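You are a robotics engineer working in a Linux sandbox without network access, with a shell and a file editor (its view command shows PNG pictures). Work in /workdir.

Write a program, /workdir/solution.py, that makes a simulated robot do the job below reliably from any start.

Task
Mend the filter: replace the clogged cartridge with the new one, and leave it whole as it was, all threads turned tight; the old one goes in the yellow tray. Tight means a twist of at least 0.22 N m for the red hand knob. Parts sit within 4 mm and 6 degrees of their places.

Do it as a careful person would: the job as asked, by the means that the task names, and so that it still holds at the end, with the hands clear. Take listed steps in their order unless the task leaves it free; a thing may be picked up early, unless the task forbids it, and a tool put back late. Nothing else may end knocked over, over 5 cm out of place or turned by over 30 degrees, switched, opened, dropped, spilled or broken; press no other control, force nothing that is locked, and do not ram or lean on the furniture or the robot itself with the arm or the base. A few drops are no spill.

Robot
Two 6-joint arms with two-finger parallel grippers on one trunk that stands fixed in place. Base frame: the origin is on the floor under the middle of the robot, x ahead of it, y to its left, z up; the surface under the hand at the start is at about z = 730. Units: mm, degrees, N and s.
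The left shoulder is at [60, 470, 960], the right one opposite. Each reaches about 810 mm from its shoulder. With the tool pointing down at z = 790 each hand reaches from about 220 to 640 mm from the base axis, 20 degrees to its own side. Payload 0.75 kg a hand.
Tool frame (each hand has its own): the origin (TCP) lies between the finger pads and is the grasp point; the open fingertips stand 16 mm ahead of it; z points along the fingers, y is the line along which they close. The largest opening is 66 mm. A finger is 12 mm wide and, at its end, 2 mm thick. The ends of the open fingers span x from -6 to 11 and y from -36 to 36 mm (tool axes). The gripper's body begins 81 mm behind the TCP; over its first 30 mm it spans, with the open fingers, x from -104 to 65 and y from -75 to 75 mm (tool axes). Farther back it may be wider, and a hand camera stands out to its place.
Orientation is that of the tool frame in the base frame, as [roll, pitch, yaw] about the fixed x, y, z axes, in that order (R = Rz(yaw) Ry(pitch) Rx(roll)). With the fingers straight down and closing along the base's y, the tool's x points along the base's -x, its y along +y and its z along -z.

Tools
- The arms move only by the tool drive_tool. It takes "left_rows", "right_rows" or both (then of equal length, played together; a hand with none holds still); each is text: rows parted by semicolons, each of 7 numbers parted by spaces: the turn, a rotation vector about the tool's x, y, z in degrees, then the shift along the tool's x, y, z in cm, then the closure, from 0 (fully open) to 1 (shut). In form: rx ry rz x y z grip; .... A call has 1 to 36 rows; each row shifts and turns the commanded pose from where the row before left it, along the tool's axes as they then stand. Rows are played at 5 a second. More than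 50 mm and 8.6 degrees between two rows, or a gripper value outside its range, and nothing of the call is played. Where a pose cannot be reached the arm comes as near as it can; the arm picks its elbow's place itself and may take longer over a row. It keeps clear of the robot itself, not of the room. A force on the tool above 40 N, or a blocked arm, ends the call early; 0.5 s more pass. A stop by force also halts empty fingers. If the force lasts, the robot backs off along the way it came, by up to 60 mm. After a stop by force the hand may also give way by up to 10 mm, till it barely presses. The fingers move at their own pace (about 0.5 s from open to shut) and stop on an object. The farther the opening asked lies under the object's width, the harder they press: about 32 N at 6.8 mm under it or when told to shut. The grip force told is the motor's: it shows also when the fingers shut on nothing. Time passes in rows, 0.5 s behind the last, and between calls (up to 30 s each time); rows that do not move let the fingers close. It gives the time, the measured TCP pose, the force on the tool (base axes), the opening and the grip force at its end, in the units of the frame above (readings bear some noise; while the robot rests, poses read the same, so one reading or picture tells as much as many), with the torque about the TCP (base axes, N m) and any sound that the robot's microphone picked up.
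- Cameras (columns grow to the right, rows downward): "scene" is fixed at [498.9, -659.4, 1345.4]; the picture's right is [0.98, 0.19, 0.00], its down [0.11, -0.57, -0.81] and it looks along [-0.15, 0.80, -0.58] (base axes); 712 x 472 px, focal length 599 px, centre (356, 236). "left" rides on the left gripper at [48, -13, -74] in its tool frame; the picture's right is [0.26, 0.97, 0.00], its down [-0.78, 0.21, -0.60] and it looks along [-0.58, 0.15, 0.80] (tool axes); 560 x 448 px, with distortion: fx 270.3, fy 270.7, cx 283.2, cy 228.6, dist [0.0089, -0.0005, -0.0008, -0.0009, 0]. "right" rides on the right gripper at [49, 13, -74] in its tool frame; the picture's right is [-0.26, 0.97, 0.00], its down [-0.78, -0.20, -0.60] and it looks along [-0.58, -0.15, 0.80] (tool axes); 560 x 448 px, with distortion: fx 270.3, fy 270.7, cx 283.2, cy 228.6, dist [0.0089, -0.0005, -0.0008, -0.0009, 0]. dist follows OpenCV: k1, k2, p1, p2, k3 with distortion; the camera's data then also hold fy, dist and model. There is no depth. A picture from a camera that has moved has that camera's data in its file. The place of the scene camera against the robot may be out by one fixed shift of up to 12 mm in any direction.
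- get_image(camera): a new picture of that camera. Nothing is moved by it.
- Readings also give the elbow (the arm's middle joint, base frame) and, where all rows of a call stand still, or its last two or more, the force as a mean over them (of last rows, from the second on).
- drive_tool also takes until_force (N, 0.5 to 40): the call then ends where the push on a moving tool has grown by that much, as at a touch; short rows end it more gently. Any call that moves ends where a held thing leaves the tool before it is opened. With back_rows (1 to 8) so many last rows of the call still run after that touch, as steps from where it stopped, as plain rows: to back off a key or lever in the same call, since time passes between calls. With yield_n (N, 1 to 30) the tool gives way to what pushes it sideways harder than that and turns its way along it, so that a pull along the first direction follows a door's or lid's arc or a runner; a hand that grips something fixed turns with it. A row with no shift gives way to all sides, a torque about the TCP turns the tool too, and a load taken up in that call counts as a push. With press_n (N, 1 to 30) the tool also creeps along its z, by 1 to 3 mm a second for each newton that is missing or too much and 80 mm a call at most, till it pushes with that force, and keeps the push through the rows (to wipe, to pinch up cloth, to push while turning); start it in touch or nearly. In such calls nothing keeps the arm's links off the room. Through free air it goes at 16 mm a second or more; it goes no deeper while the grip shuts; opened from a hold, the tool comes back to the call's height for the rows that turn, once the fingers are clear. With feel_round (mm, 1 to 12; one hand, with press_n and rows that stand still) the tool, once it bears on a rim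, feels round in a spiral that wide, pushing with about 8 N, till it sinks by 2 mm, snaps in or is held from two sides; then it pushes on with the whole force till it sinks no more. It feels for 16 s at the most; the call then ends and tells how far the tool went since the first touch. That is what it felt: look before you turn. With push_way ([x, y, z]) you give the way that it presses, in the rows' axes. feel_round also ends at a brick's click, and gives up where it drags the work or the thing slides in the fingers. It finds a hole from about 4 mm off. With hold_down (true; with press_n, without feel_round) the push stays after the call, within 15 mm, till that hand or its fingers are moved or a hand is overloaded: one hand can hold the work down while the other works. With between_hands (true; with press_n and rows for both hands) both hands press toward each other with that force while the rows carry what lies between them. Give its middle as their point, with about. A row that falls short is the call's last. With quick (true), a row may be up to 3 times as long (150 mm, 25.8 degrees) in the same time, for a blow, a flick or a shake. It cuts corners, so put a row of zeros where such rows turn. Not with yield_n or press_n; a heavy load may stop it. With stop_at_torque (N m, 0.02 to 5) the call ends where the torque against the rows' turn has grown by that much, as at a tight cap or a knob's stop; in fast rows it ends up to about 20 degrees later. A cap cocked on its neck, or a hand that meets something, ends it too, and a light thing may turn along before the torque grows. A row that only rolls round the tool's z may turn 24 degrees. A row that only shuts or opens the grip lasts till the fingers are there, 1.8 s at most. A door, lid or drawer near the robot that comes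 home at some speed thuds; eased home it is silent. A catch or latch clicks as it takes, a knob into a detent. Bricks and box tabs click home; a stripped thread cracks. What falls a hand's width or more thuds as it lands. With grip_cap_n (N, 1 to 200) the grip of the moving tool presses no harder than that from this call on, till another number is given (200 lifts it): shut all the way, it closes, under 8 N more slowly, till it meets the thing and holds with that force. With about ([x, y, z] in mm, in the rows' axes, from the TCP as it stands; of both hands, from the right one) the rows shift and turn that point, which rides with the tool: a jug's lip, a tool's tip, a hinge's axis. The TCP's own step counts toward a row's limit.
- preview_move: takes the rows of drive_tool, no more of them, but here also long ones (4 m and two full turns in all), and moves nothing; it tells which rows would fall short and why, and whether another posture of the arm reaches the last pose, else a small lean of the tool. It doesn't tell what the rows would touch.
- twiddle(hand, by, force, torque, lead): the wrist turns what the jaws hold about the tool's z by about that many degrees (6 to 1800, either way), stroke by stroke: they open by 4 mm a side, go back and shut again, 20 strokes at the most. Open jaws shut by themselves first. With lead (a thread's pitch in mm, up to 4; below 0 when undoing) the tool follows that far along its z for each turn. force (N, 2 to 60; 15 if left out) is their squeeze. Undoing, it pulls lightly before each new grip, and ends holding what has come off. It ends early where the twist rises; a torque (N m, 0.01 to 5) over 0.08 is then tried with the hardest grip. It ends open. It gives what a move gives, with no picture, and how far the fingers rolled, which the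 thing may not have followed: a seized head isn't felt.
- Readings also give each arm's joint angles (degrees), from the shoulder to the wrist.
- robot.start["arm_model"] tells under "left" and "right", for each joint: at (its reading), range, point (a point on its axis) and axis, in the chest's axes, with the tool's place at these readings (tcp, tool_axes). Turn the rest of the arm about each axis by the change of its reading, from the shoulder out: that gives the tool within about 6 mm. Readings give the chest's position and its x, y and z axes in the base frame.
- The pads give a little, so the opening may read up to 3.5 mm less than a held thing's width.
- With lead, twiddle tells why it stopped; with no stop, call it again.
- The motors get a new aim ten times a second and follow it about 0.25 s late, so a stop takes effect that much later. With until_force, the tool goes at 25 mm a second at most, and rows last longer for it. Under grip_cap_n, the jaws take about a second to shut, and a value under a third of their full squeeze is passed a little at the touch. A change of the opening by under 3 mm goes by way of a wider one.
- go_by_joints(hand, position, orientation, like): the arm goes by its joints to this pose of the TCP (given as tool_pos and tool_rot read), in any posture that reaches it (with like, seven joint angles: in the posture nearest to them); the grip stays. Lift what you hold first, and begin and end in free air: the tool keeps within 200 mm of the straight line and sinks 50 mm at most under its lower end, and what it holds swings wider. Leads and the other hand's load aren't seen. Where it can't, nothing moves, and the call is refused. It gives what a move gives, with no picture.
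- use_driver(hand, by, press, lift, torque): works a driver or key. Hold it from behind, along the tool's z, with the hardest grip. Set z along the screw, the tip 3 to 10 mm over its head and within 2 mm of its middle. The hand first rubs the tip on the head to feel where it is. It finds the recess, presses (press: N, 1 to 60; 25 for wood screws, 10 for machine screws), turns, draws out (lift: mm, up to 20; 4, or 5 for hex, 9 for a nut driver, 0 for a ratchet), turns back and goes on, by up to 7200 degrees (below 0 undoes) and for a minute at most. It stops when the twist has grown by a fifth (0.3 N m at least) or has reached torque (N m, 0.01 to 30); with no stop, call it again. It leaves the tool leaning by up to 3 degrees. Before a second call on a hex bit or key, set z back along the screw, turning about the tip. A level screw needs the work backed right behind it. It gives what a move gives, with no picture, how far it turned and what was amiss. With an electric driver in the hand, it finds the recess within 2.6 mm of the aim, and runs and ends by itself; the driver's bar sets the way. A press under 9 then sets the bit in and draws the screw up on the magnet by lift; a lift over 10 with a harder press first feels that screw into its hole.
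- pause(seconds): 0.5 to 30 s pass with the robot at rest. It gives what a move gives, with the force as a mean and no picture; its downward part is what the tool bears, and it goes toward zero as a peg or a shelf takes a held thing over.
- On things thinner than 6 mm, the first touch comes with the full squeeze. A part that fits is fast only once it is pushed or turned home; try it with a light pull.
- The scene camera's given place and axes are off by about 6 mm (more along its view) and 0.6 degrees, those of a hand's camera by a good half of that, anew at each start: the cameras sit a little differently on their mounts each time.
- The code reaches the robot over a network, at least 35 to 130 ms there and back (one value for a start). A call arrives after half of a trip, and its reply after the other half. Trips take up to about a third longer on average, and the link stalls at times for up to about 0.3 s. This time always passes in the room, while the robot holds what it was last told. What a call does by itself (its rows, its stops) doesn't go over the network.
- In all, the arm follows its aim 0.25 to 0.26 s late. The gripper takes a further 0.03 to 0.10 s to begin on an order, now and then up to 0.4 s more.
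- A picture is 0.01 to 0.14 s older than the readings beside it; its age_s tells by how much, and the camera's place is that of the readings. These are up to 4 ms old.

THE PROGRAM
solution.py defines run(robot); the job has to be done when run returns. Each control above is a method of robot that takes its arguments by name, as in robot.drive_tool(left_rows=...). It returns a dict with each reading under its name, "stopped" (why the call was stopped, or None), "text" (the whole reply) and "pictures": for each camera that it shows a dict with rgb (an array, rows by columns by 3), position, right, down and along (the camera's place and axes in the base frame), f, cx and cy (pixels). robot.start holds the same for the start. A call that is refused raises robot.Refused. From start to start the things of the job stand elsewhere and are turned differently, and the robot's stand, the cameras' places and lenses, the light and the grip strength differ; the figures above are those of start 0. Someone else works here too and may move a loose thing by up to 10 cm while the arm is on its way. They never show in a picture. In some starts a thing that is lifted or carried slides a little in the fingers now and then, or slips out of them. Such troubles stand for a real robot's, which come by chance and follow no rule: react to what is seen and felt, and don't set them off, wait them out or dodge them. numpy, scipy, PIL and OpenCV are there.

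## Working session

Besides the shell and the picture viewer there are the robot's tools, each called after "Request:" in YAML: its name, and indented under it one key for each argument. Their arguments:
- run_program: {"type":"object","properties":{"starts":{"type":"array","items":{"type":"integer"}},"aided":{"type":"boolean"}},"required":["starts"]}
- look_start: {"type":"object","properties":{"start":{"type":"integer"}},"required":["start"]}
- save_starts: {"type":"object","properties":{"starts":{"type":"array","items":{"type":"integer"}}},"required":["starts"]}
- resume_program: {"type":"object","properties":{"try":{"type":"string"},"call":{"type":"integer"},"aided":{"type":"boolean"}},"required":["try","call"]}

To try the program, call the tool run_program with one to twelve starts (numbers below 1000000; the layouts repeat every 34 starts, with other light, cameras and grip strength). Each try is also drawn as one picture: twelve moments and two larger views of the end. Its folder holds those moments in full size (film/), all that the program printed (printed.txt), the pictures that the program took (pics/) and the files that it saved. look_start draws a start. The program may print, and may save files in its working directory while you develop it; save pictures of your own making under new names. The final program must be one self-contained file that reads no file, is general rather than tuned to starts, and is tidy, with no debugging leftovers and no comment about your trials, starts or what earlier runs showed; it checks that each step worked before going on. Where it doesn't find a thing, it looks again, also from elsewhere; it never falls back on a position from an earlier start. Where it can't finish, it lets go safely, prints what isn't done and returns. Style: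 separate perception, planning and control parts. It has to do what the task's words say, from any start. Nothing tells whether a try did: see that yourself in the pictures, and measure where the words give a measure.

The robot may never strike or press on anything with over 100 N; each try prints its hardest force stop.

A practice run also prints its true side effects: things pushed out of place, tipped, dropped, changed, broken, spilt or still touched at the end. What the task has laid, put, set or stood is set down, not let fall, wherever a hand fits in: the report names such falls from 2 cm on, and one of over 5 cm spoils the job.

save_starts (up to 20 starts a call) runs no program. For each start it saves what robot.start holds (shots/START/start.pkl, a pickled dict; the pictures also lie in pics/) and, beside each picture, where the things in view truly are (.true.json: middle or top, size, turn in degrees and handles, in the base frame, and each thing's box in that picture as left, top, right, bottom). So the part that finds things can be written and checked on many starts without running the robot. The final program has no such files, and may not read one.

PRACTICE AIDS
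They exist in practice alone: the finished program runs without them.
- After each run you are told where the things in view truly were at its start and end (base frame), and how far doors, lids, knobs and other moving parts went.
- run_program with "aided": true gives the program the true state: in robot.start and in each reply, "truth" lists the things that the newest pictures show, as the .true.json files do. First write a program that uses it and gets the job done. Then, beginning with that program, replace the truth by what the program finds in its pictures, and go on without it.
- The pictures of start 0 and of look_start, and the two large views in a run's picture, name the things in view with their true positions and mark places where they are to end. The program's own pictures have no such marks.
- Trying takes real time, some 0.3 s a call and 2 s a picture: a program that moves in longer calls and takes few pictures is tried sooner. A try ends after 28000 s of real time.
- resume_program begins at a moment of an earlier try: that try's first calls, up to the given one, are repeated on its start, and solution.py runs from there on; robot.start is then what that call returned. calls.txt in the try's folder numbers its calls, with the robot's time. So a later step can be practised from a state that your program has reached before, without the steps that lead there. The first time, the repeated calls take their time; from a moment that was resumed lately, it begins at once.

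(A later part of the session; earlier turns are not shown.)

```bash
cd /workdir && cut -c1-260 runs/012*/trace.txt | grep -v '^ *File\|^    ' | sed 's/q\[.* \([-0-9.]*\)\] F/q\1 F/'
```

```text
151   look l 1 b132/177 pl14/15 err[ 1.3 -2.1 -0.5 -1.1 -3.1 -1.9] pot[-1.2  0.1] y-0.3 T(0 0 813 y-90 t0) 
151   stud [ -0.9  -0.2 742. ] play [0.3 0.8 0. ]
151 == screw_on_knob
151 == fetch knob left
151 == pick left knob 
151 == park right
152 l t271.6 r15 p[-36.2 118.9 798.1] q143.9 F[ 1.3  0.6 -1.2] Tz0.02 w66.1 tilt[ 0.2 -0.3]  
153   look l 1 b62/85 pl14/16 err[ 0.8 -1.6 -1.2 -1.2 -3.1 -3.2] pot[-0.5 -0.9] y0.2 T(0 0 813 y-90 t0) 
153   find knob True [-41.6 118.7 753.3] tilt0 y80 T(-40 119 754 y-11 t0)
154 l t274.1 r8 p[-42.9 118.8 762.7] q147.2 F[0.7 0.8 0.1] Tz0.01 w66.1 tilt[0.1 0. ]  
155   look l 1 b57/75 pl5/12 err[ 0.6 -1.4 -1.3 -1.2 -3.7 -2.5] pot[-0.5 -0.9] y0.2 T(0 0 813 y-90 t0) 
155   find knob True [-41.6 119.1 752.6] tilt0 y80 T(-40 119 754 y-11 t0)
156 l t275.6 r4 p[-41.9 118.1 759.6] q147.2 F[ 2.4 -0.7 -0.3] Tz-0.02 w66.1 tilt[0.2 0. ]  
157 l t277.1 r3 p[-41.7 118.1 759.7] q147.3 F[-0.6  0.7 -0.6] Tz-0.02 w36.8 tilt[0.3 0.1]  
157 == lift_off left
158 l t279.3 r8 p[-41.9 117.5 790.7] q147.3 F[ 1.  -0.6 -1.6] Tz0.00 w36.8 held[-42.2 118.3 771.6][-0.2  0. ]  
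158 == start_thread left
158 == bring_over_stud left
159 l t282.9 r15 p[  0.2  -0.2 915.7] q F[-2.1  1.7 -1.2] Tz-0.00 w36.8 held[ -0.3   0.6 896.6][ 0.1 -0.2]  
160   look l 1 b118/128 pl18/20 err[ 1.  -2.5 -0.3 -0.1 -2.8 -0.3] pot[-0.5 -0.2] y0.2 T(0 0 813 y-90 t0) hold[-1.   0.1 -1.1] lean0.0,-0.1 mid[  0.7   1.6 911. ] T(2 1 911 y-2 t0)
160 == thread_on left  0.7
161 l t284.5 r4 p[  0.4  -0.2 904.5] q164.2 F[ 0.5  0.1 -1.9] Tz-0.00 w36.8 held[ -0.1   0.5 885.6][-0.2  0. ]  
162   look l 1 b112/120 pl16/17 err[ 1.  -2.5 -0.3 -0.2 -2.4 -0.2] pot[-0.5  0.1] y-0.0 T(0 0 813 y-90 t0) hold[-0.9  0.1 -1.2] lean-0.0,-0.2 mid[ -0.1   0.8 897.7] T(1 0 897 y-3 t1)
162   stud [ -1.    0.4 742. ] play [0.3 0.8 0. ]
163 l t286.1 r4 p[ -0.5   0.4 904.2] q164.3 F[-2.2  3.8 -1.3] Tz0.02 w36.8 held[ -1.    1.1 885.3][-0.1  0. ]  
164 l t287.6 r4 p[  0.3  -0.7 907.3] q F[-0.3  1.3 -1.6] Tz-0.02 w36.8 held[ -0.1  -0.1 888.4][-0.4  0.4]  
165 l t289.3 r6 p[ -0.5  -0.1 899.8] q F[-6.5  6.2  4.5] Tz-0.04 w36.8 held[ -1.1   0.8 881. ][ 0.2 -0.4]  
166 l t293.1 r16 p[ -0.1   0.8 897.6] q-164.7 F[-2.4  1.5  5.2] Tz-0.03 w36.8 held[ -1.1   1.4 878.8][ 0.3 -0.7]  
166 == comes_free left
167 l t294.5 r4 p[ -0.2   0.6 897.6] q-164.7 F[ 5.8 -4.1 -5. ] Tz-0.03 w36.8 held[ -1.2   1.2 878.8][ 0.3 -0.7]  
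168 l t295.3 r1 p[ -0.2   0.7 897.6] q-164.6 F[ 3.  -2.  -0.2] Tz0.00 w36.8 held[ -1.1   1.3 878.8][ 0.2 -0.7]  
168 == regrip left 150.0
169 l t296.6 r2 p[ -0.4  -0.1 897.6] q-164.5 F[ 2.5 -1.3  0.7] Tz0.00 w51.9 tilt[-0.1  0.9]  
170 l t300.4 r16 p[ -0.6  -0.6 898.9] q158.3 F[-2.5  3.8 -2.4] Tz0.03 w51.9 tilt[-0.2  0.8]  
171   look l 1 b111/131 pl12/17 err[ 1.  -2.5 -0.4 -0.2 -2.4 -0.2] pot[-0.5  0.1] y0.0 T(0 0 813 y-90 t0) 
171   find knob True [ -1.3   0.6 891.6] tilt0 y120 T(0 0 891 y30 t0)
172 l t301.9 r4 p[ -1.2  -0.1 899.9] q160.2 F[-2.9  3.3 -2. ] Tz-0.01 w51.9 tilt[-0.1  0. ]  
173 l t303.3 r3 p[ -0.8   0.2 900. ] q160.2 F[-2.4  1.7 -0.6] Tz-0.02 w36.8 tilt[-0.   0.1]  
174 l t307.1 r16 p[ -0.7   0.7 899.2] q-164.8 F[ 2.9 -2.8  0.1] Tz-0.03 w36.8 held[ -1.2   1.  878.8][-0.2 -0.1] {'stop_at_torque': 0.1} 
174 == regrip left 150.0
175 l t308.3 r2 p[ -0.4  -0.  899.3] q-164.8 F[ 3.8 -4.1  0.3] Tz0.03 w51.9 tilt[ 0.3 -0. ]  
176 l t312.0 r16 p[ -0.9  -1.2 900.6] q158.8 F[ 1.8 -1.9  0.2] Tz0.01 w51.9 tilt[ 0.1 -0.1]  
177   look l 1 b121/136 pl15/18 err[ 0.9 -2.5 -0.4 -0.2 -2.3 -0.2] pot[-0.4  0.1] y-0.0 T(0 0 813 y-90 t0) 
177   find knob True [ -1.3   0.7 890.5] tilt0 y155 T(0 0 890 y65 t0)
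178 l t313.6 r4 p[ -1.3   1.5 900.7] q159.1 F[-0.2  1.2 -0.2] Tz0.03 w51.9 tilt[0.  0.6]  
179 l t315.0 r3 p[ -1.2   0.8 900.8] q159.2 F[-2.8  2.2 -0.4] Tz-0.01 w37.1 tilt[0.1 0.5]  
180 l t319.1 r16 p[ -1.3   1.2 900. ] q-164.3 F[ 1.1 -0.3 -0.2] Tz-0.05 w37.1 held[ -1.    1.4 877.7][-0.6 -0.4] {'stop_at_torque': 0.1} 
180 == regrip left 150.0
181 l t320.3 r2 p[ -1.7   1.3 900.1] q-164.7 F[-1.   0.6 -0.4] Tz-0.00 w51.9 tilt[0.1 0.6]  
182 l t324.3 r16 p[ -1.7   0.9 900.6] q159.5 F[-0.5 -1.  -1.3] Tz-0.02 w51.9 tilt[-0.   0.6]  
183   look l 1 b121/133 pl11/13 err[ 0.9 -2.5 -0.4 -0.2 -2.3 -0.2] pot[-0.4  0.1] y-0.0 T(0 0 813 y-90 t0) 
183   find knob True [ -1.2   0.6 889.4] tilt0 y-168 T(0 0 889 y102 t0)
184 l t325.7 r4 p[ -1.8   0.5 897.7] q160.1 F[-4.1  3.6 -1.3] Tz-0.02 w51.9 tilt[ 0.1 -0. ]  
185 l t327.1 r3 p[ -1.    1.  897.9] q F[ 2.3 -1.   0. ] Tz-0.04 w36.8 tilt[ 0.1 -0. ]  
186 l t331.7 r16 p[ -0.9   1.2 896.9] q-164.3 F[ 2.1 -0.4  0.9] Tz-0.08 w36.8 held[ -0.7   1.1 876.4][-0.1 -0.1] {'stop_at_torque': 0.1} 
186 == regrip left 150.0
187 l t332.8 r2 p[ -0.9   0.6 896.8] q-164.7 F[ 2.5 -1.9  0.1] Tz0.01 w51.9 tilt[ 0.3 -0.1]  
188 l t336.6 r16 p[ -2.   -0.5 897.9] q159.6 F[-0.5  0.1  0.3] Tz0.04 w51.9 tilt[ 0.1 -0.1]  
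189   look l 1 b118/131 pl12/14 err[ 0.9 -2.5 -0.4 -0.3 -2.3 -0.2] pot[-0.4  0.2] y-0.0 T(0 0 813 y-90 t0) 
189   find knob True [ -1.3   0.9 888.2] tilt0 y-133 T(0 0 888 y137 t0)
190 l t338.1 r4 p[ -1.    0.6 898.1] q159.7 F[-4.3  3.3 -1. ] Tz0.02 w51.9 tilt[0.3 0.3]  
191 l t339.5 r3 p[ -1.    0.5 898.1] q159.8 F[-0.6  1.4  0.6] Tz0.03 w36.8 tilt[0.4 0.3]  
192 l t344.9 r16 p[ -0.7   1.  897. ] q-164.2 F[ 0.4  0.1 -0.6] Tz-0.05 w36.8 held[ -0.9   1.3 875.1][-0.5 -0.2] {'stop_at_torque': 0.1} 
192 == regrip left 150.0
193 l t346.0 r2 p[ -0.6   0.9 896.9] q-164.5 F[-1.1  1.6 -0.8] Tz-0.04 w51.9 tilt[0.5 0.2]  
194 l t349.8 r16 p[ -1.    0.6 897.9] q159.8 F[-3.9  2.2 -1.5] Tz0.03 w51.9 tilt[0.3 0.3]  
195   look l 1 b122/132 pl12/14 err[ 0.9 -2.4 -0.4 -0.3 -2.3 -0.1] pot[-0.2  0.2] y-0.1 T(0 0 813 y-90 t0) 
195   find knob True [ -1.1   0.7 887.2] tilt0 y-96 T(0 0 887 y173 t0)
196 l t351.3 r4 p[ -0.8  -0.4 894.9] q160.3 F[1.3 0.5 0.3] Tz0.02 w51.9 tilt[0.1 0.1]  
197 l t352.6 r3 p[ -0.4  -0.4 894.9] q160.2 F[ 3.8 -3.2  3.2] Tz0.03 w36.8 tilt[ 0.2 -0.1]  
199 l t368.6 r66 p[ -0.2  -0.2 894. ] q-164.2 F[ 3.1 -3.1  0.2] Tz-0.06 w36.8 held[ -1.3   0.3 874.3][-0.2 -0. ] {'stop_at_torque': 0.1} 
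199 == regrip left 150.0
200 l t370.1 r2 p[ -0.3  -0.2 893.9] q-164.2 F[ 0.8 -0.7  0. ] Tz-0.01 w51.9 tilt[ 0.4 -0. ]  
201 l t373.9 r16 p[ -1.   -0.4 895.3] q159.3 F[ 1.  -2.2  0.4] Tz0.04 w51.9 tilt[-0.1 -0.2]  
202   look l 1 b117/130 pl13/14 err[ 0.9 -2.4 -0.4 -0.4 -2.1 -0.3] pot[-0.6 -0.4] y-1.0 T(0 -1 813 y-91 t0) 
202   find knob True [ -1.6   0.1 886.1] tilt0 y-61 T(0 -1 886 y-151 t0)
203 l t375.4 r3 p[ -1.2  -0.2 895.1] q159.5 F[-2.5  1.3  0. ] Tz-0.05 w36.8 tilt[-0.  -0.1]  
205 l t387.1 r66 p[ -1.3   1.6 894.5] q-64.3 F[ 3.2 -1.3  1.3] Tz0.20 w36.8 held[ -1.4   1.2 873.5][ 0.  -0.1] {'stop_at_torque': 0.1} stopped in row 10 (left hand): the torque grew by the amount asked; the commanded pose is now
206 l t388.1 r2 p[ -1.3   1.5 894.5] q-64.3 F[-1.8  2.6 -1.4] Tz-0.18 w36.8 held[ -1.4   1.1 873.5][ 0.  -0.1]  
207 l t389.1 r2 p[ -1.3   1.5 894.5] q-65.9 F[-2.7  3.2 -0.5] Tz-0.29 w36.8 held[ -1.4   1.  873.5][ 0.1 -0.1]  
208 l t390.1 r2 p[ -1.2   1.5 894.5] q-67.7 F[-3.1  3.1 -0.3] Tz-0.26 w36.8 held[ -1.3   1.  873.5][ 0.  -0.1]  
209 l t391.0 r2 p[ -1.2   1.5 894.5] q-69.8 F[-3.6  2.3  0.3] Tz-0.34 w36.8 held[ -1.4   1.  873.5][ 0.1 -0. ]  
210 l t392.0 r2 p[ -1.1   1.5 894.5] q-71.4 F[-3.6  2.5 -0.5] Tz-0.36 w36.8 held[ -1.3   1.1 873.5][ 0.1 -0.1]  
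211 l t392.9 r2 p[ -1.1   1.5 894.5] q-73.6 F[-3.6  2.3 -0.7] Tz-0.40 w36.8 held[ -1.4   1.  873.5][ 0.2 -0. ]  
212 l t393.9 r2 p[ -1.    1.5 894.6] q-75.8 F[-3.9  1.4  0.1] Tz-0.39 w36.8 held[ -1.3   1.  873.6][ 0.2 -0. ]  
213 l t394.9 r2 p[ -1.    1.3 894.5] q-77.6 F[ 0.9 -0.9  4.1] Tz-0.34 w36.8 held[ -1.3   0.8 873.5][0.2 0. ]  
214 l t395.8 r2 p[ -0.9   1.3 894.5] q-80.2 F[ 3.2 -2.5  3.8] Tz-0.21 w36.5 held[ -1.2   0.8 873.5][0.2 0.1]  
215 l t396.8 r2 p[ -0.7   1.4 894.3] q-82.1 F[-0.9  1.  -0.1] Tz-0.24 w36.2 held[ -1.    1.  873.3][0.2 0. ]  
216 l t397.8 r2 p[ -0.9   1.2 894.3] q-83.9 F[ 2.2 -1.9 -0.7] Tz-0.24 w36.0 held[ -1.2   0.7 873.3][0.2 0.1]  
217 l t398.8 r2 p[ -0.7   1.3 894.3] q-86.4 F[ 4.4 -2.4 -0.6] Tz-0.13 w35.7 held[ -1.    0.8 873.3][0.2 0.1]  
218 l t399.7 r2 p[ -0.4   1.7 894.3] q-88.5 F[ 4.3 -2.7  1.6] Tz-0.18 w35.4 held[ -0.7   1.3 873.3][0.1 0.1]  
219 l t400.7 r2 p[ -0.6   1.4 894.3] q-89.9 F[-0.6 -0.5  0.8] Tz-0.27 w35.4 held[ -1.    1.  873.3][0.2 0.1]  
220 l t401.6 r2 p[ -0.6   1.3 894.3] q-91.9 F[-0.9  0.9  0.5] Tz-0.25 w35.1 held[ -1.    0.9 873.3][0.2 0.1]  
221 l t402.6 r2 p[ -0.7   1.4 894.4] q-93.5 F[-3.   1.5  0.2] Tz-0.36 w35.1 held[ -1.1   1.  873.4][0.2 0.1]  
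222 l t403.6 r2 p[ -0.5   1.7 894.4] q-95.4 F[ 1.6 -2.3  0. ] Tz-0.46 w35.1 held[ -0.9   1.3 873.4][0.3 0.1]  
223   hold not seen
223   look l 1 b135/142 pl23/27 err[ 0.9 -2.5 -0.4 -0.6 -3.5 -0.6] pot[-0.8 -0.8] y-1.0 T(0 -1 813 y-91 t0) hold[-0.5  0.   1. ] lean0.1,0.0 mid[ -1.1  -0.1 885.2] T(0 -1 885 y-26 t0)
224 l t404.8 r2 p[ -0.8   0.3 894.1] q-95.5 F[ 0.4 -0.6 -0.2] Tz-0.03 w35.1 held[ -1.2  -0.1 873.2][0.2 0. ]  
225 l t405.8 r2 p[ -0.9   0.2 894.1] q-94.7 F[ 1.4 -1.  -0.2] Tz0.29 w35.1 held[ -1.2  -0.1 873.2][-0.  -0.2]  
226 l t406.8 r2 p[ -0.9   0.1 894. ] q-92.5 F[ 4.7 -1.7  4.7] Tz0.39 w35.1 held[ -1.2  -0.2 873.1][ 0.  -0.1]  
227 l t407.7 r2 p[ -1.    0.2 894. ] q-90.5 F[ 3.9 -1.9  1.9] Tz0.33 w35.1 held[ -1.3  -0.1 873.1][ 0.  -0.2]  
228 l t408.7 r2 p[ -1.    0.2 894. ] q-88.6 F[ 1.8 -0.9  2.2] Tz0.29 w35.1 held[ -1.3  -0.2 873.1][-0.  -0.1]  
229 l t409.6 r2 p[ -1.1   0.2 894. ] q-86.5 F[ 2.4 -2.1  2.2] Tz0.26 w35.1 held[ -1.3  -0.2 873.1][-0.  -0.1]  
230 l t410.6 r2 p[ -1.1   0.2 894. ] q-84.3 F[1.3 0.1 1.8] Tz0.24 w35.1 held[ -1.3  -0.2 873.1][ 0.  -0.1]  
231 l t411.6 r2 p[ -1.1   0.2 894. ] q F[ 2.1 -0.8  1.5] Tz0.22 w35.1 held[ -1.3  -0.2 873.1][ 0.  -0.1]  
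232 l t412.6 r2 p[ -1.2   0.3 894. ] q-79.9 F[ 2.7 -1.4  2.8] Tz0.17 w35.1 held[ -1.4  -0.1 873.1][-0.1 -0.1]  
233 l t413.5 r2 p[ -1.2   0.3 894. ] q F[ 3.6 -3.   5.7] Tz0.14 w35.1 held[ -1.4  -0.1 873.1][ 0.  -0.1]  
234 l t414.5 r2 p[ -1.2   0.3 894. ] q-75.8 F[ 4.1 -2.   5.3] Tz0.14 w35.1 held[ -1.3  -0.1 873.1][-0.1 -0.1]  
235 l t415.5 r2 p[ -1.3   0.3 894. ] q-73.8 F[ 2.3 -1.1  3.4] Tz0.10 w35.1 held[ -1.4  -0.2 873.1][-0.  -0.1]  
236 l t416.5 r2 p[ -1.4   0.4 894. ] q-71.7 F[ 1.4 -0.9  3.7] Tz0.12 w35.1 held[ -1.5  -0.1 873.1][-0.1 -0.1]  
237 l t417.5 r2 p[ -1.4   0.4 894. ] q-69.8 F[ 1.9 -1.4  3.2] Tz0.08 w35.1 held[ -1.5  -0.1 873.1][-0. -0.]  
238 l t418.5 r2 p[ -1.5   0.4 894.1] q-67.3 F[-2.5  2.6 -0.6] Tz-0.00 w35.1 held[ -1.6  -0.  873.2][-0.  -0.1]  
239 l t419.4 r2 p[ -1.6   0.6 894.2] q-65.7 F[ 1.7 -1.1  1.1] Tz0.07 w35.1 held[ -1.7   0.1 873.3][-0.  -0.1]  
240 l t420.4 r2 p[ -1.6   0.6 894.2] q-63.6 F[ 0.9 -1.1  1.6] Tz0.05 w35.1 held[ -1.6   0.1 873.3][-0.1 -0.1]  
241 l t421.4 r2 p[ -1.6   0.6 894.2] q-61.5 F[ 1.9 -1.5  2.2] Tz0.08 w35.1 held[ -1.6   0.1 873.3][-0.1 -0.1]  
242 l t422.3 r2 p[ -1.7   0.6 894.2] q-59.7 F[-0.2  1.8  1. ] Tz0.06 w35.1 held[ -1.7   0.1 873.3][-0.1 -0. ]  
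243 l t423.3 r2 p[ -1.7   0.6 894.2] q-57.5 F[-0.7  2.1  0.1] Tz0.08 w35.1 held[ -1.7   0.1 873.3][-0.  -0.1]  
244 l t424.3 r2 p[ -1.7   0.6 894.2] q-55.8 F[-0.1  0.4  1.4] Tz0.08 w35.1 held[ -1.7   0.1 873.3][-0.1 -0.1]  
245 l t425.2 r2 p[ -1.8   0.5 894.2] q-53.4 F[-3.   2.9  0.4] Tz0.03 w35.1 held[ -1.8   0.  873.3][-0.  -0.1]  
246   look l 1 b126/127 pl27/31 err[ 1.  -2.5 -0.5 -0.3 -3.7 -0.9] pot[-0.8 -0.8] y-1.0 T(0 -1 813 y-91 t0) hold[-0.9  0.2  1. ] lean0.5,-0.1 mid[ -1.3  -0.7 884.9] T(0 -1 885 y15 t0)
```

```bash
cd /workdir; wc -l src/*.py dev/*.py; cat src/a_head.py src/b_vision.py
```

```text
   152 src/a_head.py
   267 src/b_vision.py
   103 src/c_models.py
   310 src/d_scene.py
   234 src/e_plan.py
   215 src/f_control.py
   386 src/g_job.py
    30 dev/e1.py
    26 dev/e2.py
    39 dev/e3.py
     5 dev/e4.py
     6 dev/e5.py
    21 dev/e6.py
     4 dev/ed.py
    77 dev/fingers.py
    23 dev/kin.py
    29 dev/lib.py
    48 dev/mock.py
    14 dev/mont.py
    85 dev/rec.py
    25 dev/shape.py
    40 dev/t1.py
    12 dev/t2.py
    13 dev/t3.py
    17 dev/t4.py
    11 dev/t5.py
     3 dev/t6.py
    17 dev/t_start.py
    34 dev/v0.py
   113 dev/v1.py
    18 dev/vl.py
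    45 dev/xlib.py
  2422 total
"""Replace the clogged cartridge of the dust filter and close the filter again.

All places are given in the kit frame: its origin lies on the floor under the filter's
stud, x points across the board to the wall, y along the board to the tray, z up.
Units are mm, degrees, N and N m.
"""
from collections import namedtuple

import cv2
import numpy as np
from scipy.linalg import block_diag
from scipy.ndimage import gaussian_filter1d
from scipy.spatial.transform import Rotation

# ======================================================================================
# Geometry
# ======================================================================================

EX, EY, EZ = np.eye(3)
SWIVEL, SHOULDER, ELBOW, FOREARM, WRIST, ROLL = range(6)


def vec(*values):
    return np.array(values, float)


def norm(v):
    return np.linalg.norm(v, axis=-1)


def unit(v):
    v = np.asarray(v, float)
    return v / (norm(v)[..., None] + 1e-12)


def turn(rotvec):
    return Rotation.from_rotvec(np.asarray(rotvec, float), degrees=True).as_matrix()


def rotvec(matrix):
    return Rotation.from_matrix(matrix).as_rotvec(degrees=True)


def turn_onto(a, b):
    """The smallest rotation that takes direction a to direction b."""
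    axis = np.cross(a, b)
    return turn(unit(axis) * np.degrees(np.arctan2(norm(axis), np.dot(a, b))))


def level(angle):
    """The level unit vector at this angle from x."""
    return vec(np.cos(np.radians(angle)), np.sin(np.radians(angle)), 0)


def bearing(v):
    return float(np.degrees(np.arctan2(v[1], v[0])))


def wrapped(angle, period=360):
    return (angle + period / 2) % period - period / 2


def angle_between(a, b):
    return float(np.degrees(np.arctan2(norm(np.cross(a, b)), np.dot(a, b))))


class Pose:
    """A rigid transform; `a @ b` chains two of them, `a(points)` maps points."""

    def __init__(self, p=(0, 0, 0), R=None):
        self.p = np.array(p, float)
        self.R = np.eye(3) if R is None else np.array(R, float)

    def __matmul__(self, other):
        return Pose(self.p + self.R @ other.p, self.R @ other.R)

    def __call__(self, points):
        return np.asarray(points, float) @ self.R.T + self.p

    @property
    def axis(self):
        return self.R[:, 2]

    def inverse(self):
        return Pose(-self.R.T @ self.p, self.R.T)

    def shifted(self, step):
        return Pose(self.p + step, self.R)

    def nudged(self, twist):
        """Turned about its own origin by twist[:3] and shifted by twist[3:]."""
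        return Pose(self.p + twist[3:6], turn(twist[:3]) @ self.R)

    def spun(self, angle):
        """Turned about its own z."""
        return Pose(self.p, self.R @ turn(angle * EZ))

    def twist_to(self, other):
        return np.r_[rotvec(other.R @ self.R.T), other.p - self.p]


class Kinematics:
    """One arm's six joints, from the robot's own arm model, in the base frame."""

    def __init__(self, start, side):
        model = start["arm_model"][side]
        chest = Pose(start["chest position"], np.array(start["chest axes"]).T)
        self.joints = [i for i, (lo, hi) in enumerate(model["range"]) if hi > lo]
        self.rest = np.array(model["at"], float)[self.joints]
        self.limits = np.array(model["range"], float)[self.joints]
        self.points = chest(model["point"])[self.joints]
        self.axes = unit(np.array(model["axis"])[self.joints] @ chest.R.T)
        tool_axes = Rotation.from_matrix(np.array(model["tool_axes"]).T).as_matrix()
        self.tool = chest @ Pose(model["tcp"], tool_axes)
        self.shoulder = self.points[SHOULDER]

    def chain(self, q):
        """The tool's pose, and each joint's axis and a point on it."""
        R, t, axes, points = np.eye(3), np.zeros(3), [], []
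        for Q, axis, point in zip(turn(self.axes * (q - self.rest)[:, None]), self.axes, self.points):
            axes.append(R @ axis)
            points.append(R @ point + t)
            R, t = R @ Q, t + R @ (point - Q @ point)
        return Pose(t, R) @ self.tool, np.array(axes), np.array(points)

    def forward(self, q):
        return self.chain(q)[0]

    def velocities(self, q, point=(0, 0, 0)):
        """The tool's turn and the shift of a point in its frame for one degree of each joint."""
        pose, axes, points = self.chain(q)
        return pose, np.vstack([axes.T, np.radians(np.cross(axes, pose(point) - points)).T])

    def inverse(self, goal, q):
        """The joint angles near q that come closest to the goal, and by how much they miss it."""
        weight, q = vec(4, 4, 4, 1, 1, 1), q.copy()
        pose, J = self.velocities(q)
        q[ROLL] += rotvec(goal.R @ (turn_onto(pose.axis, goal.axis) @ pose.R).T) @ J[:3, ROLL]
        for _ in range(40):
            pose, J = self.velocities(q)
            error, J = pose.twist_to(goal) * weight, J * weight[:, None]
            step = np.linalg.solve(J.T @ J + np.eye(6) * (0.01 + 0.01 * norm(error)), J.T @ error)
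            q, before = q + step * min(1, 15 / (abs(step).max() + 1e-9)), q
            q[:ROLL] = np.clip(q[:ROLL], *self.limits[:ROLL].T)
            if abs(q - before).max() < 2e-3:
                break
        if q[WRIST] < 0:
            q[FOREARM:] = wrapped(q[FOREARM] + 180), -q[WRIST], q[ROLL] + 180
        q[ROLL] = wrapped(q[ROLL])
        return q, float(norm(error))


# ======================================================================================
# Perception: pictures, model edges and fitting
# ======================================================================================

COLOURS = {
    "board": (122, 141, 127), "wood": (195, 176, 138), "wall": (186, 187, 173),
    "label": (225, 230, 225), "pot": (62, 80, 125), "tray": (225, 220, 65),
    "knob": (195, 60, 55), "cap": (65, 130, 195), "black": (40, 40, 38),
    "neck": (62, 60, 58), "brass": (200, 160, 50), "steel": (170, 170, 165),
}


def tone(rgb):
    """Colour as (damped brightness, redness, blueness), little changed by the light."""
    log = np.log(np.asarray(rgb, np.float32) + 10)
    return np.stack([0.35 * log[..., 1], log[..., 0] - log[..., 1], log[..., 2] - log[..., 1]], -1)


TONES = {name: tone(rgb) for name, rgb in COLOURS.items()}
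TONES[None] = np.full(3, np.nan, np.float32)


def sample(image, pixels):
    pixels = pixels.astype(np.float32)
    return cv2.remap(image, pixels[..., 0], pixels[..., 1], cv2.INTER_LINEAR, borderMode=cv2.BORDER_REPLICATE)


class Picture:
    """One picture with its lens; `camera` is the camera's pose as far as it is known."""

    def __init__(self, data, gain=1.0):
        self.rgb = np.asarray(data["rgb"], np.float32) * np.float32(gain)
        self.size = vec(*self.rgb.shape[1::-1])
        self.focal = vec(data["f"], data.get("fy", data["f"]))
        self.centre = vec(data["cx"], data["cy"]) - 0.5
        self.dist = np.array(data.get("dist", np.zeros(5)), float)
        axes = np.column_stack([data["right"], data["down"], data["along"]])
        self.told = Pose(data["position"], Rotation.from_matrix(axes).as_matrix())
        self.camera = self.told
        self.tones = tone(cv2.GaussianBlur(self.rgb, (0, 0), 1.0))
        self.covered = np.zeros(self.rgb.shape[:2], np.uint8)

    def pixels(self, seen):
        """Where points that are given in the camera's frame show."""
        depth = np.maximum(seen[..., 2], 1e-3)
        x, y = seen[..., 0] / depth, seen[..., 1] / depth
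        k1, k2, p1, p2 = self.dist[:4]
        r2 = np.minimum(x * x + y * y, 6)
        radial = 1 + r2 * (k1 + k2 * r2)
        bent = np.stack([x * radial + 2 * p1 * x * y + p2 * (r2 + 2 * x * x),
                         y * radial + 2 * p2 * x * y + p1 * (r2 + 2 * y * y)], -1)
        return bent * self.focal + self.centre

    def project(self, points):
        return self.pixels(self.camera.inverse()(points))

    def shows(self, pixels, margin=3):
        inside = ((pixels > margin) & (pixels < self.size - 1 - margin)).all(-1)
        index = np.where(inside[..., None], pixels, 0).round().astype(int)
        return inside & (self.covered[index[..., 1], index[..., 0]] == 0)

    def hull(self, seen):
        """The outline of a body, given by points in the camera's frame."""
        return cv2.convexHull(np.clip(self.pixels(seen), -3000, 3000).astype(np.int32))

    def cover(self, seen, rim=4):
        """Leaves out the part of the picture that this body hides."""
        hull = self.hull(seen)
        cv2.fillConvexPoly(self.covered, hull, 1)
        cv2.polylines(self.covered, [hull], True, 1, 2 * rim)

    def rays(self, pixels):
        K = np.array([[self.focal[0], 0, self.centre[0]], [0, self.focal[1], self.centre[1]], [0, 0, 1]])
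        flat = cv2.undistortPoints(np.asarray(pixels, float).reshape(-1, 1, 2), K, self.dist)[:, 0]
        return np.column_stack([flat, np.ones(len(flat))]) @ self.camera.R.T

    def on_level(self, pixels, z):
        """The points at height z that show at these pixels."""
        rays = self.rays(pixels)
        return self.camera.p + rays * ((z - self.camera.p[2]) / np.minimum(rays[:, 2:], -1e-3))


class Edges:
    """Points on a model's edges: tangent, the way to the inner side, and both sides' tones."""

    def __init__(self, points=(), tangents=EX, inward=EY, inner=None, outer=None):
        self.points = np.asarray(points, float).reshape(-1, 3)
        parts = [TONES[t] if t is None or isinstance(t, str) else t for t in (inner, outer)]
        self.tangents, self.inward, self.inner, self.outer = (
            np.broadcast_to(part, self.points.shape) for part in (tangents, inward, *parts))

    def _parts(self):
        return self.points, self.tangents, self.inward, self.inner, self.outer

    def __len__(self):
        return len(self.points)

    def __getitem__(self, chosen):
        return Edges(*(part[chosen] for part in self._parts()))

    def __add__(self, other):
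        return Edges(*(np.vstack(pair) for pair in zip(self._parts(), other._parts())))

    def placed(self, pose):
        return Edges(pose(self.points), self.tangents @ pose.R.T, self.inward @ pose.R.T, self.inner, self.outer)


def line_edge(a, b, inward, inner, outer, count):
    a, b = np.asarray(a, float), np.asarray(b, float)
    share = (np.arange(count)[:, None] + 0.5) / count
    return Edges(a + share * (b - a), unit(b - a), np.asarray(inward, float), inner, outer)


def behind_cylinder(points, eye, foot, radius, height):
    """Which points an upright cylinder hides from the eye."""
    way = eye - points
    rise = np.where(abs(way[:, 2]) < 1e-6, 1e-6, way[:, 2])
    span = np.sort(np.clip([(foot[2] + h - points[:, 2]) / rise for h in (0, height)], 0, 1), axis=0)
    offset = points[:, :2] - foot[:2]
    nearest = np.clip(-(offset * way[:, :2]).sum(1) / ((way[:, :2] ** 2).sum(1) + 1e-9), *span)
    return (norm(offset + nearest[:, None] * way[:, :2]) < radius) & (span[1] > span[0])


def edge_frames(picture, edges, to_camera):
    """Each edge point's pixel, its outward normal and tangent there, and whether it is in view."""
    seen = to_camera(edges.points)
    at = picture.pixels(seen)
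    along = unit(picture.pixels(to_camera(edges.points + 0.3 * edges.tangents)) - at)
    normal = np.column_stack([-along[:, 1], along[:, 0]])
    inward = picture.pixels(to_camera(edges.points + 0.3 * edges.inward)) - at
    normal *= np.where((normal * inward).sum(1) > 0, -1, 1)[:, None]
    return at, normal, along, (seen[:, 2] > 15) & picture.shows(at)


def edge_score(a, b, inner, outer):
    """How well tones a and b fit the two sides of an edge; an unknown outer side is any other tone."""
    least = np.where(np.isnan(outer[..., 0]), 0.26, 0.12)
    outer = np.where(np.isnan(outer), b, outer)
    step = inner - outer
    size = np.maximum(norm(step), least)
    strength = ((a - b) * step).sum(-1) / size ** 2
    astray = norm(a - b - strength[..., None] * step) / size
    misfit = np.maximum(norm(a - inner), norm(b - outer)) / (0.17 + 0.25 * size)
    return np.clip(strength, 0, 1.2) * np.exp(-0.5 * ((astray / 0.6) ** 2 + misfit ** 2))


def find_edges(picture, at, normal, along, inner, outer, reach):
    """Searches along each normal; gives the edge's offset in pixels and how well it fits."""
    gap = 4
    steps = np.arange(-reach - 3, reach + 3.01, 0.5)
    line = at[:, None] + steps[:, None] * normal[:, None]
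    profile = sum(sample(picture.rgb, line + k * along[:, None]) for k in (-1.2, 0, 1.2)) / 3
    tones = tone(profile)
    score = edge_score(tones[:, :-2 * gap], tones[:, 2 * gap:], inner[:, None], outer[:, None])
    best = (score * np.exp(-0.5 * (steps[gap:-gap] / (1.5 * reach)) ** 2)).argmax(1)
    rows = np.arange(len(at))
    contrast = profile[rows, best] - profile[rows, best + 2 * gap]
    slope = -gaussian_filter1d((profile * contrast[:, None]).sum(2), 1.6, axis=1, order=1, mode="nearest")
    near = abs(np.arange(len(steps)) - (best + gap)[:, None]) <= gap
    peak = np.clip(np.where(near, slope, -np.inf).argmax(1), 1, len(steps) - 2)
    before, top, after = (slope[rows, peak + k] for k in (-1, 0, 1))
    fine = np.clip(0.5 * (before - after) / np.minimum(before - 2 * top + after, -1e-9), -1, 1)
    return steps[peak] + 0.5 * fine, score[rows, best] * (top >= before) * (top >= after)


class Estimate:
    """A pose with the covariance of its turn and shift."""

    def __init__(self, pose, covariance):
        self.pose, self.covariance = pose, covariance


class Match:
    """How many of a model's edge points were looked for in a picture, and how many agree."""

    def __init__(self, count, tried):
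        self.count, self.tried, self.share = count, tried, count / max(tried, 1)


def spread(*deviations):
    return np.diag(np.square(np.array(deviations, float)))


SEARCH_STAGES = ((18, 6), (12, 4), (8, 2), (5, 1), (3, 0.6), (2, 0.4))     # reach and tolerance in pixels


GLARE = 0.15        # the weight of an outline that is found too far in, where glare hides a glossy part's rim

Pairs = namedtuple("Pairs", "points found normals glossy tried")


def fit_poses(picture, priors, views, reach=12):
    """Refines several estimates together by one picture; gives them and a Match for each view.

    A view is (model, place): model(eye) gives the edges that show from a point in the model's
    frame, and place(*poses) maps that frame into the camera's.
    """
    prior = block_diag(*(np.linalg.inv(estimate.covariance) for estimate in priors))
    twist = np.zeros(len(prior))

    def poses(guess):
        return [estimate.pose.nudged(part) for estimate, part in zip(priors, guess.reshape(-1, 6))]

    def misses(guess):
        moved = poses(guess)
        return [((picture.pixels(place(*moved)(pair.points)) - pair.found) * pair.normals).sum(1)
                for (_, place), pair in zip(views, pairs)]

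    for search, tolerance in (stage for stage in SEARCH_STAGES if stage[0] <= reach):
        pairs = [pair_edges(picture, model, place(*poses(twist)), search) for model, place in views]
        miss = np.concatenate(misses(twist))
        J = np.column_stack([(np.concatenate(misses(twist + 1e-3 * e)) - miss) / 1e-3 for e in np.eye(len(twist))])
        glossy = np.concatenate([pair.glossy for pair in pairs])
        for _ in range(4):
            weight = np.where(glossy & (miss > 0.3), GLARE, 1) / (1 + (miss / tolerance) ** 2)
            information = J.T @ (weight[:, None] * J) + prior
            step = -np.linalg.solve(information, J.T @ (weight * miss) + prior @ twist)
            twist, miss = twist + step, miss + J @ step
    covariance = np.linalg.inv(information)
    estimates = [Estimate(pose, covariance[6 * k:6 * k + 6, 6 * k:6 * k + 6]) for k, pose in enumerate(poses(twist))]
    matches = []
    for miss, (_, place), pair in zip(misses(twist), views, pairs):
        tolerance = np.maximum(0.8, 0.5 * picture.focal[0] / place(*poses(twist))(pair.points)[:, 2])
        matches.append(Match(int((abs(miss - 0.5 * tolerance * pair.glossy) < tolerance).sum()), pair.tried))
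    return estimates, matches


def pair_edges(picture, model, to_camera, reach):
    """A model's points, the pixels where their edges were found, the normals there, and how many were sought."""
    edges = model(to_camera.inverse().p)
    at, normal, along, shown = edge_frames(picture, edges, to_camera)
    edges, at, normal, along = edges[shown], at[shown], normal[shown], along[shown]
    if not len(edges):
        return Pairs(edges.points, at, normal, np.zeros(0, bool), 0)
    offset, score = find_edges(picture, at, normal, along, edges.inner, edges.outer, reach)
    good = score > 0.2
    glossy = (edges.inner == TONES["knob"]).all(1)
    return Pairs(edges.points[good], (at + offset[:, None] * normal)[good], normal[good], glossy[good], len(edges))


def rate_guesses(picture, model, places, gap=4):
    """How well a model's edges agree with the picture at each of many similar places in the camera's frame."""
    middle = places[len(places) // 2]
    edges = model(middle.inverse().p)
    if not len(edges):
        return np.zeros(len(places))
    normal = edge_frames(picture, edges, middle)[1]
    seen = np.array([place(edges.points) for place in places])
    at = picture.pixels(seen)
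    score = edge_score(sample(picture.tones, at - gap * normal), sample(picture.tones, at + gap * normal),
                       edges.inner, edges.outer)
    return (score * (seen[..., 2] > 15) * picture.shows(at)).sum(1)


def fit_pose(picture, model, place, covariance, guesses, reach=8, gap=4):
    """Takes the best of the guesses at one pose and refines it; gives an Estimate and a Match."""
    best = rate_guesses(picture, model, [place(guess) for guess in guesses], gap).argmax() if len(guesses) > 1 else 0
    estimates, matches = fit_poses(picture, [Estimate(guesses[best], covariance)], [(model, place)], reach)
    return estimates[0], matches[0]


def grid(*spans):
    """All combinations of offsets; each span is (largest offset, step). The middle row is zero."""
    axes = [np.arange(-(reach // step), reach // step + 1) * step for reach, step in spans]
    return np.stack(np.meshgrid(*axes, indexing="ij"), -1).reshape(-1, len(spans))
```

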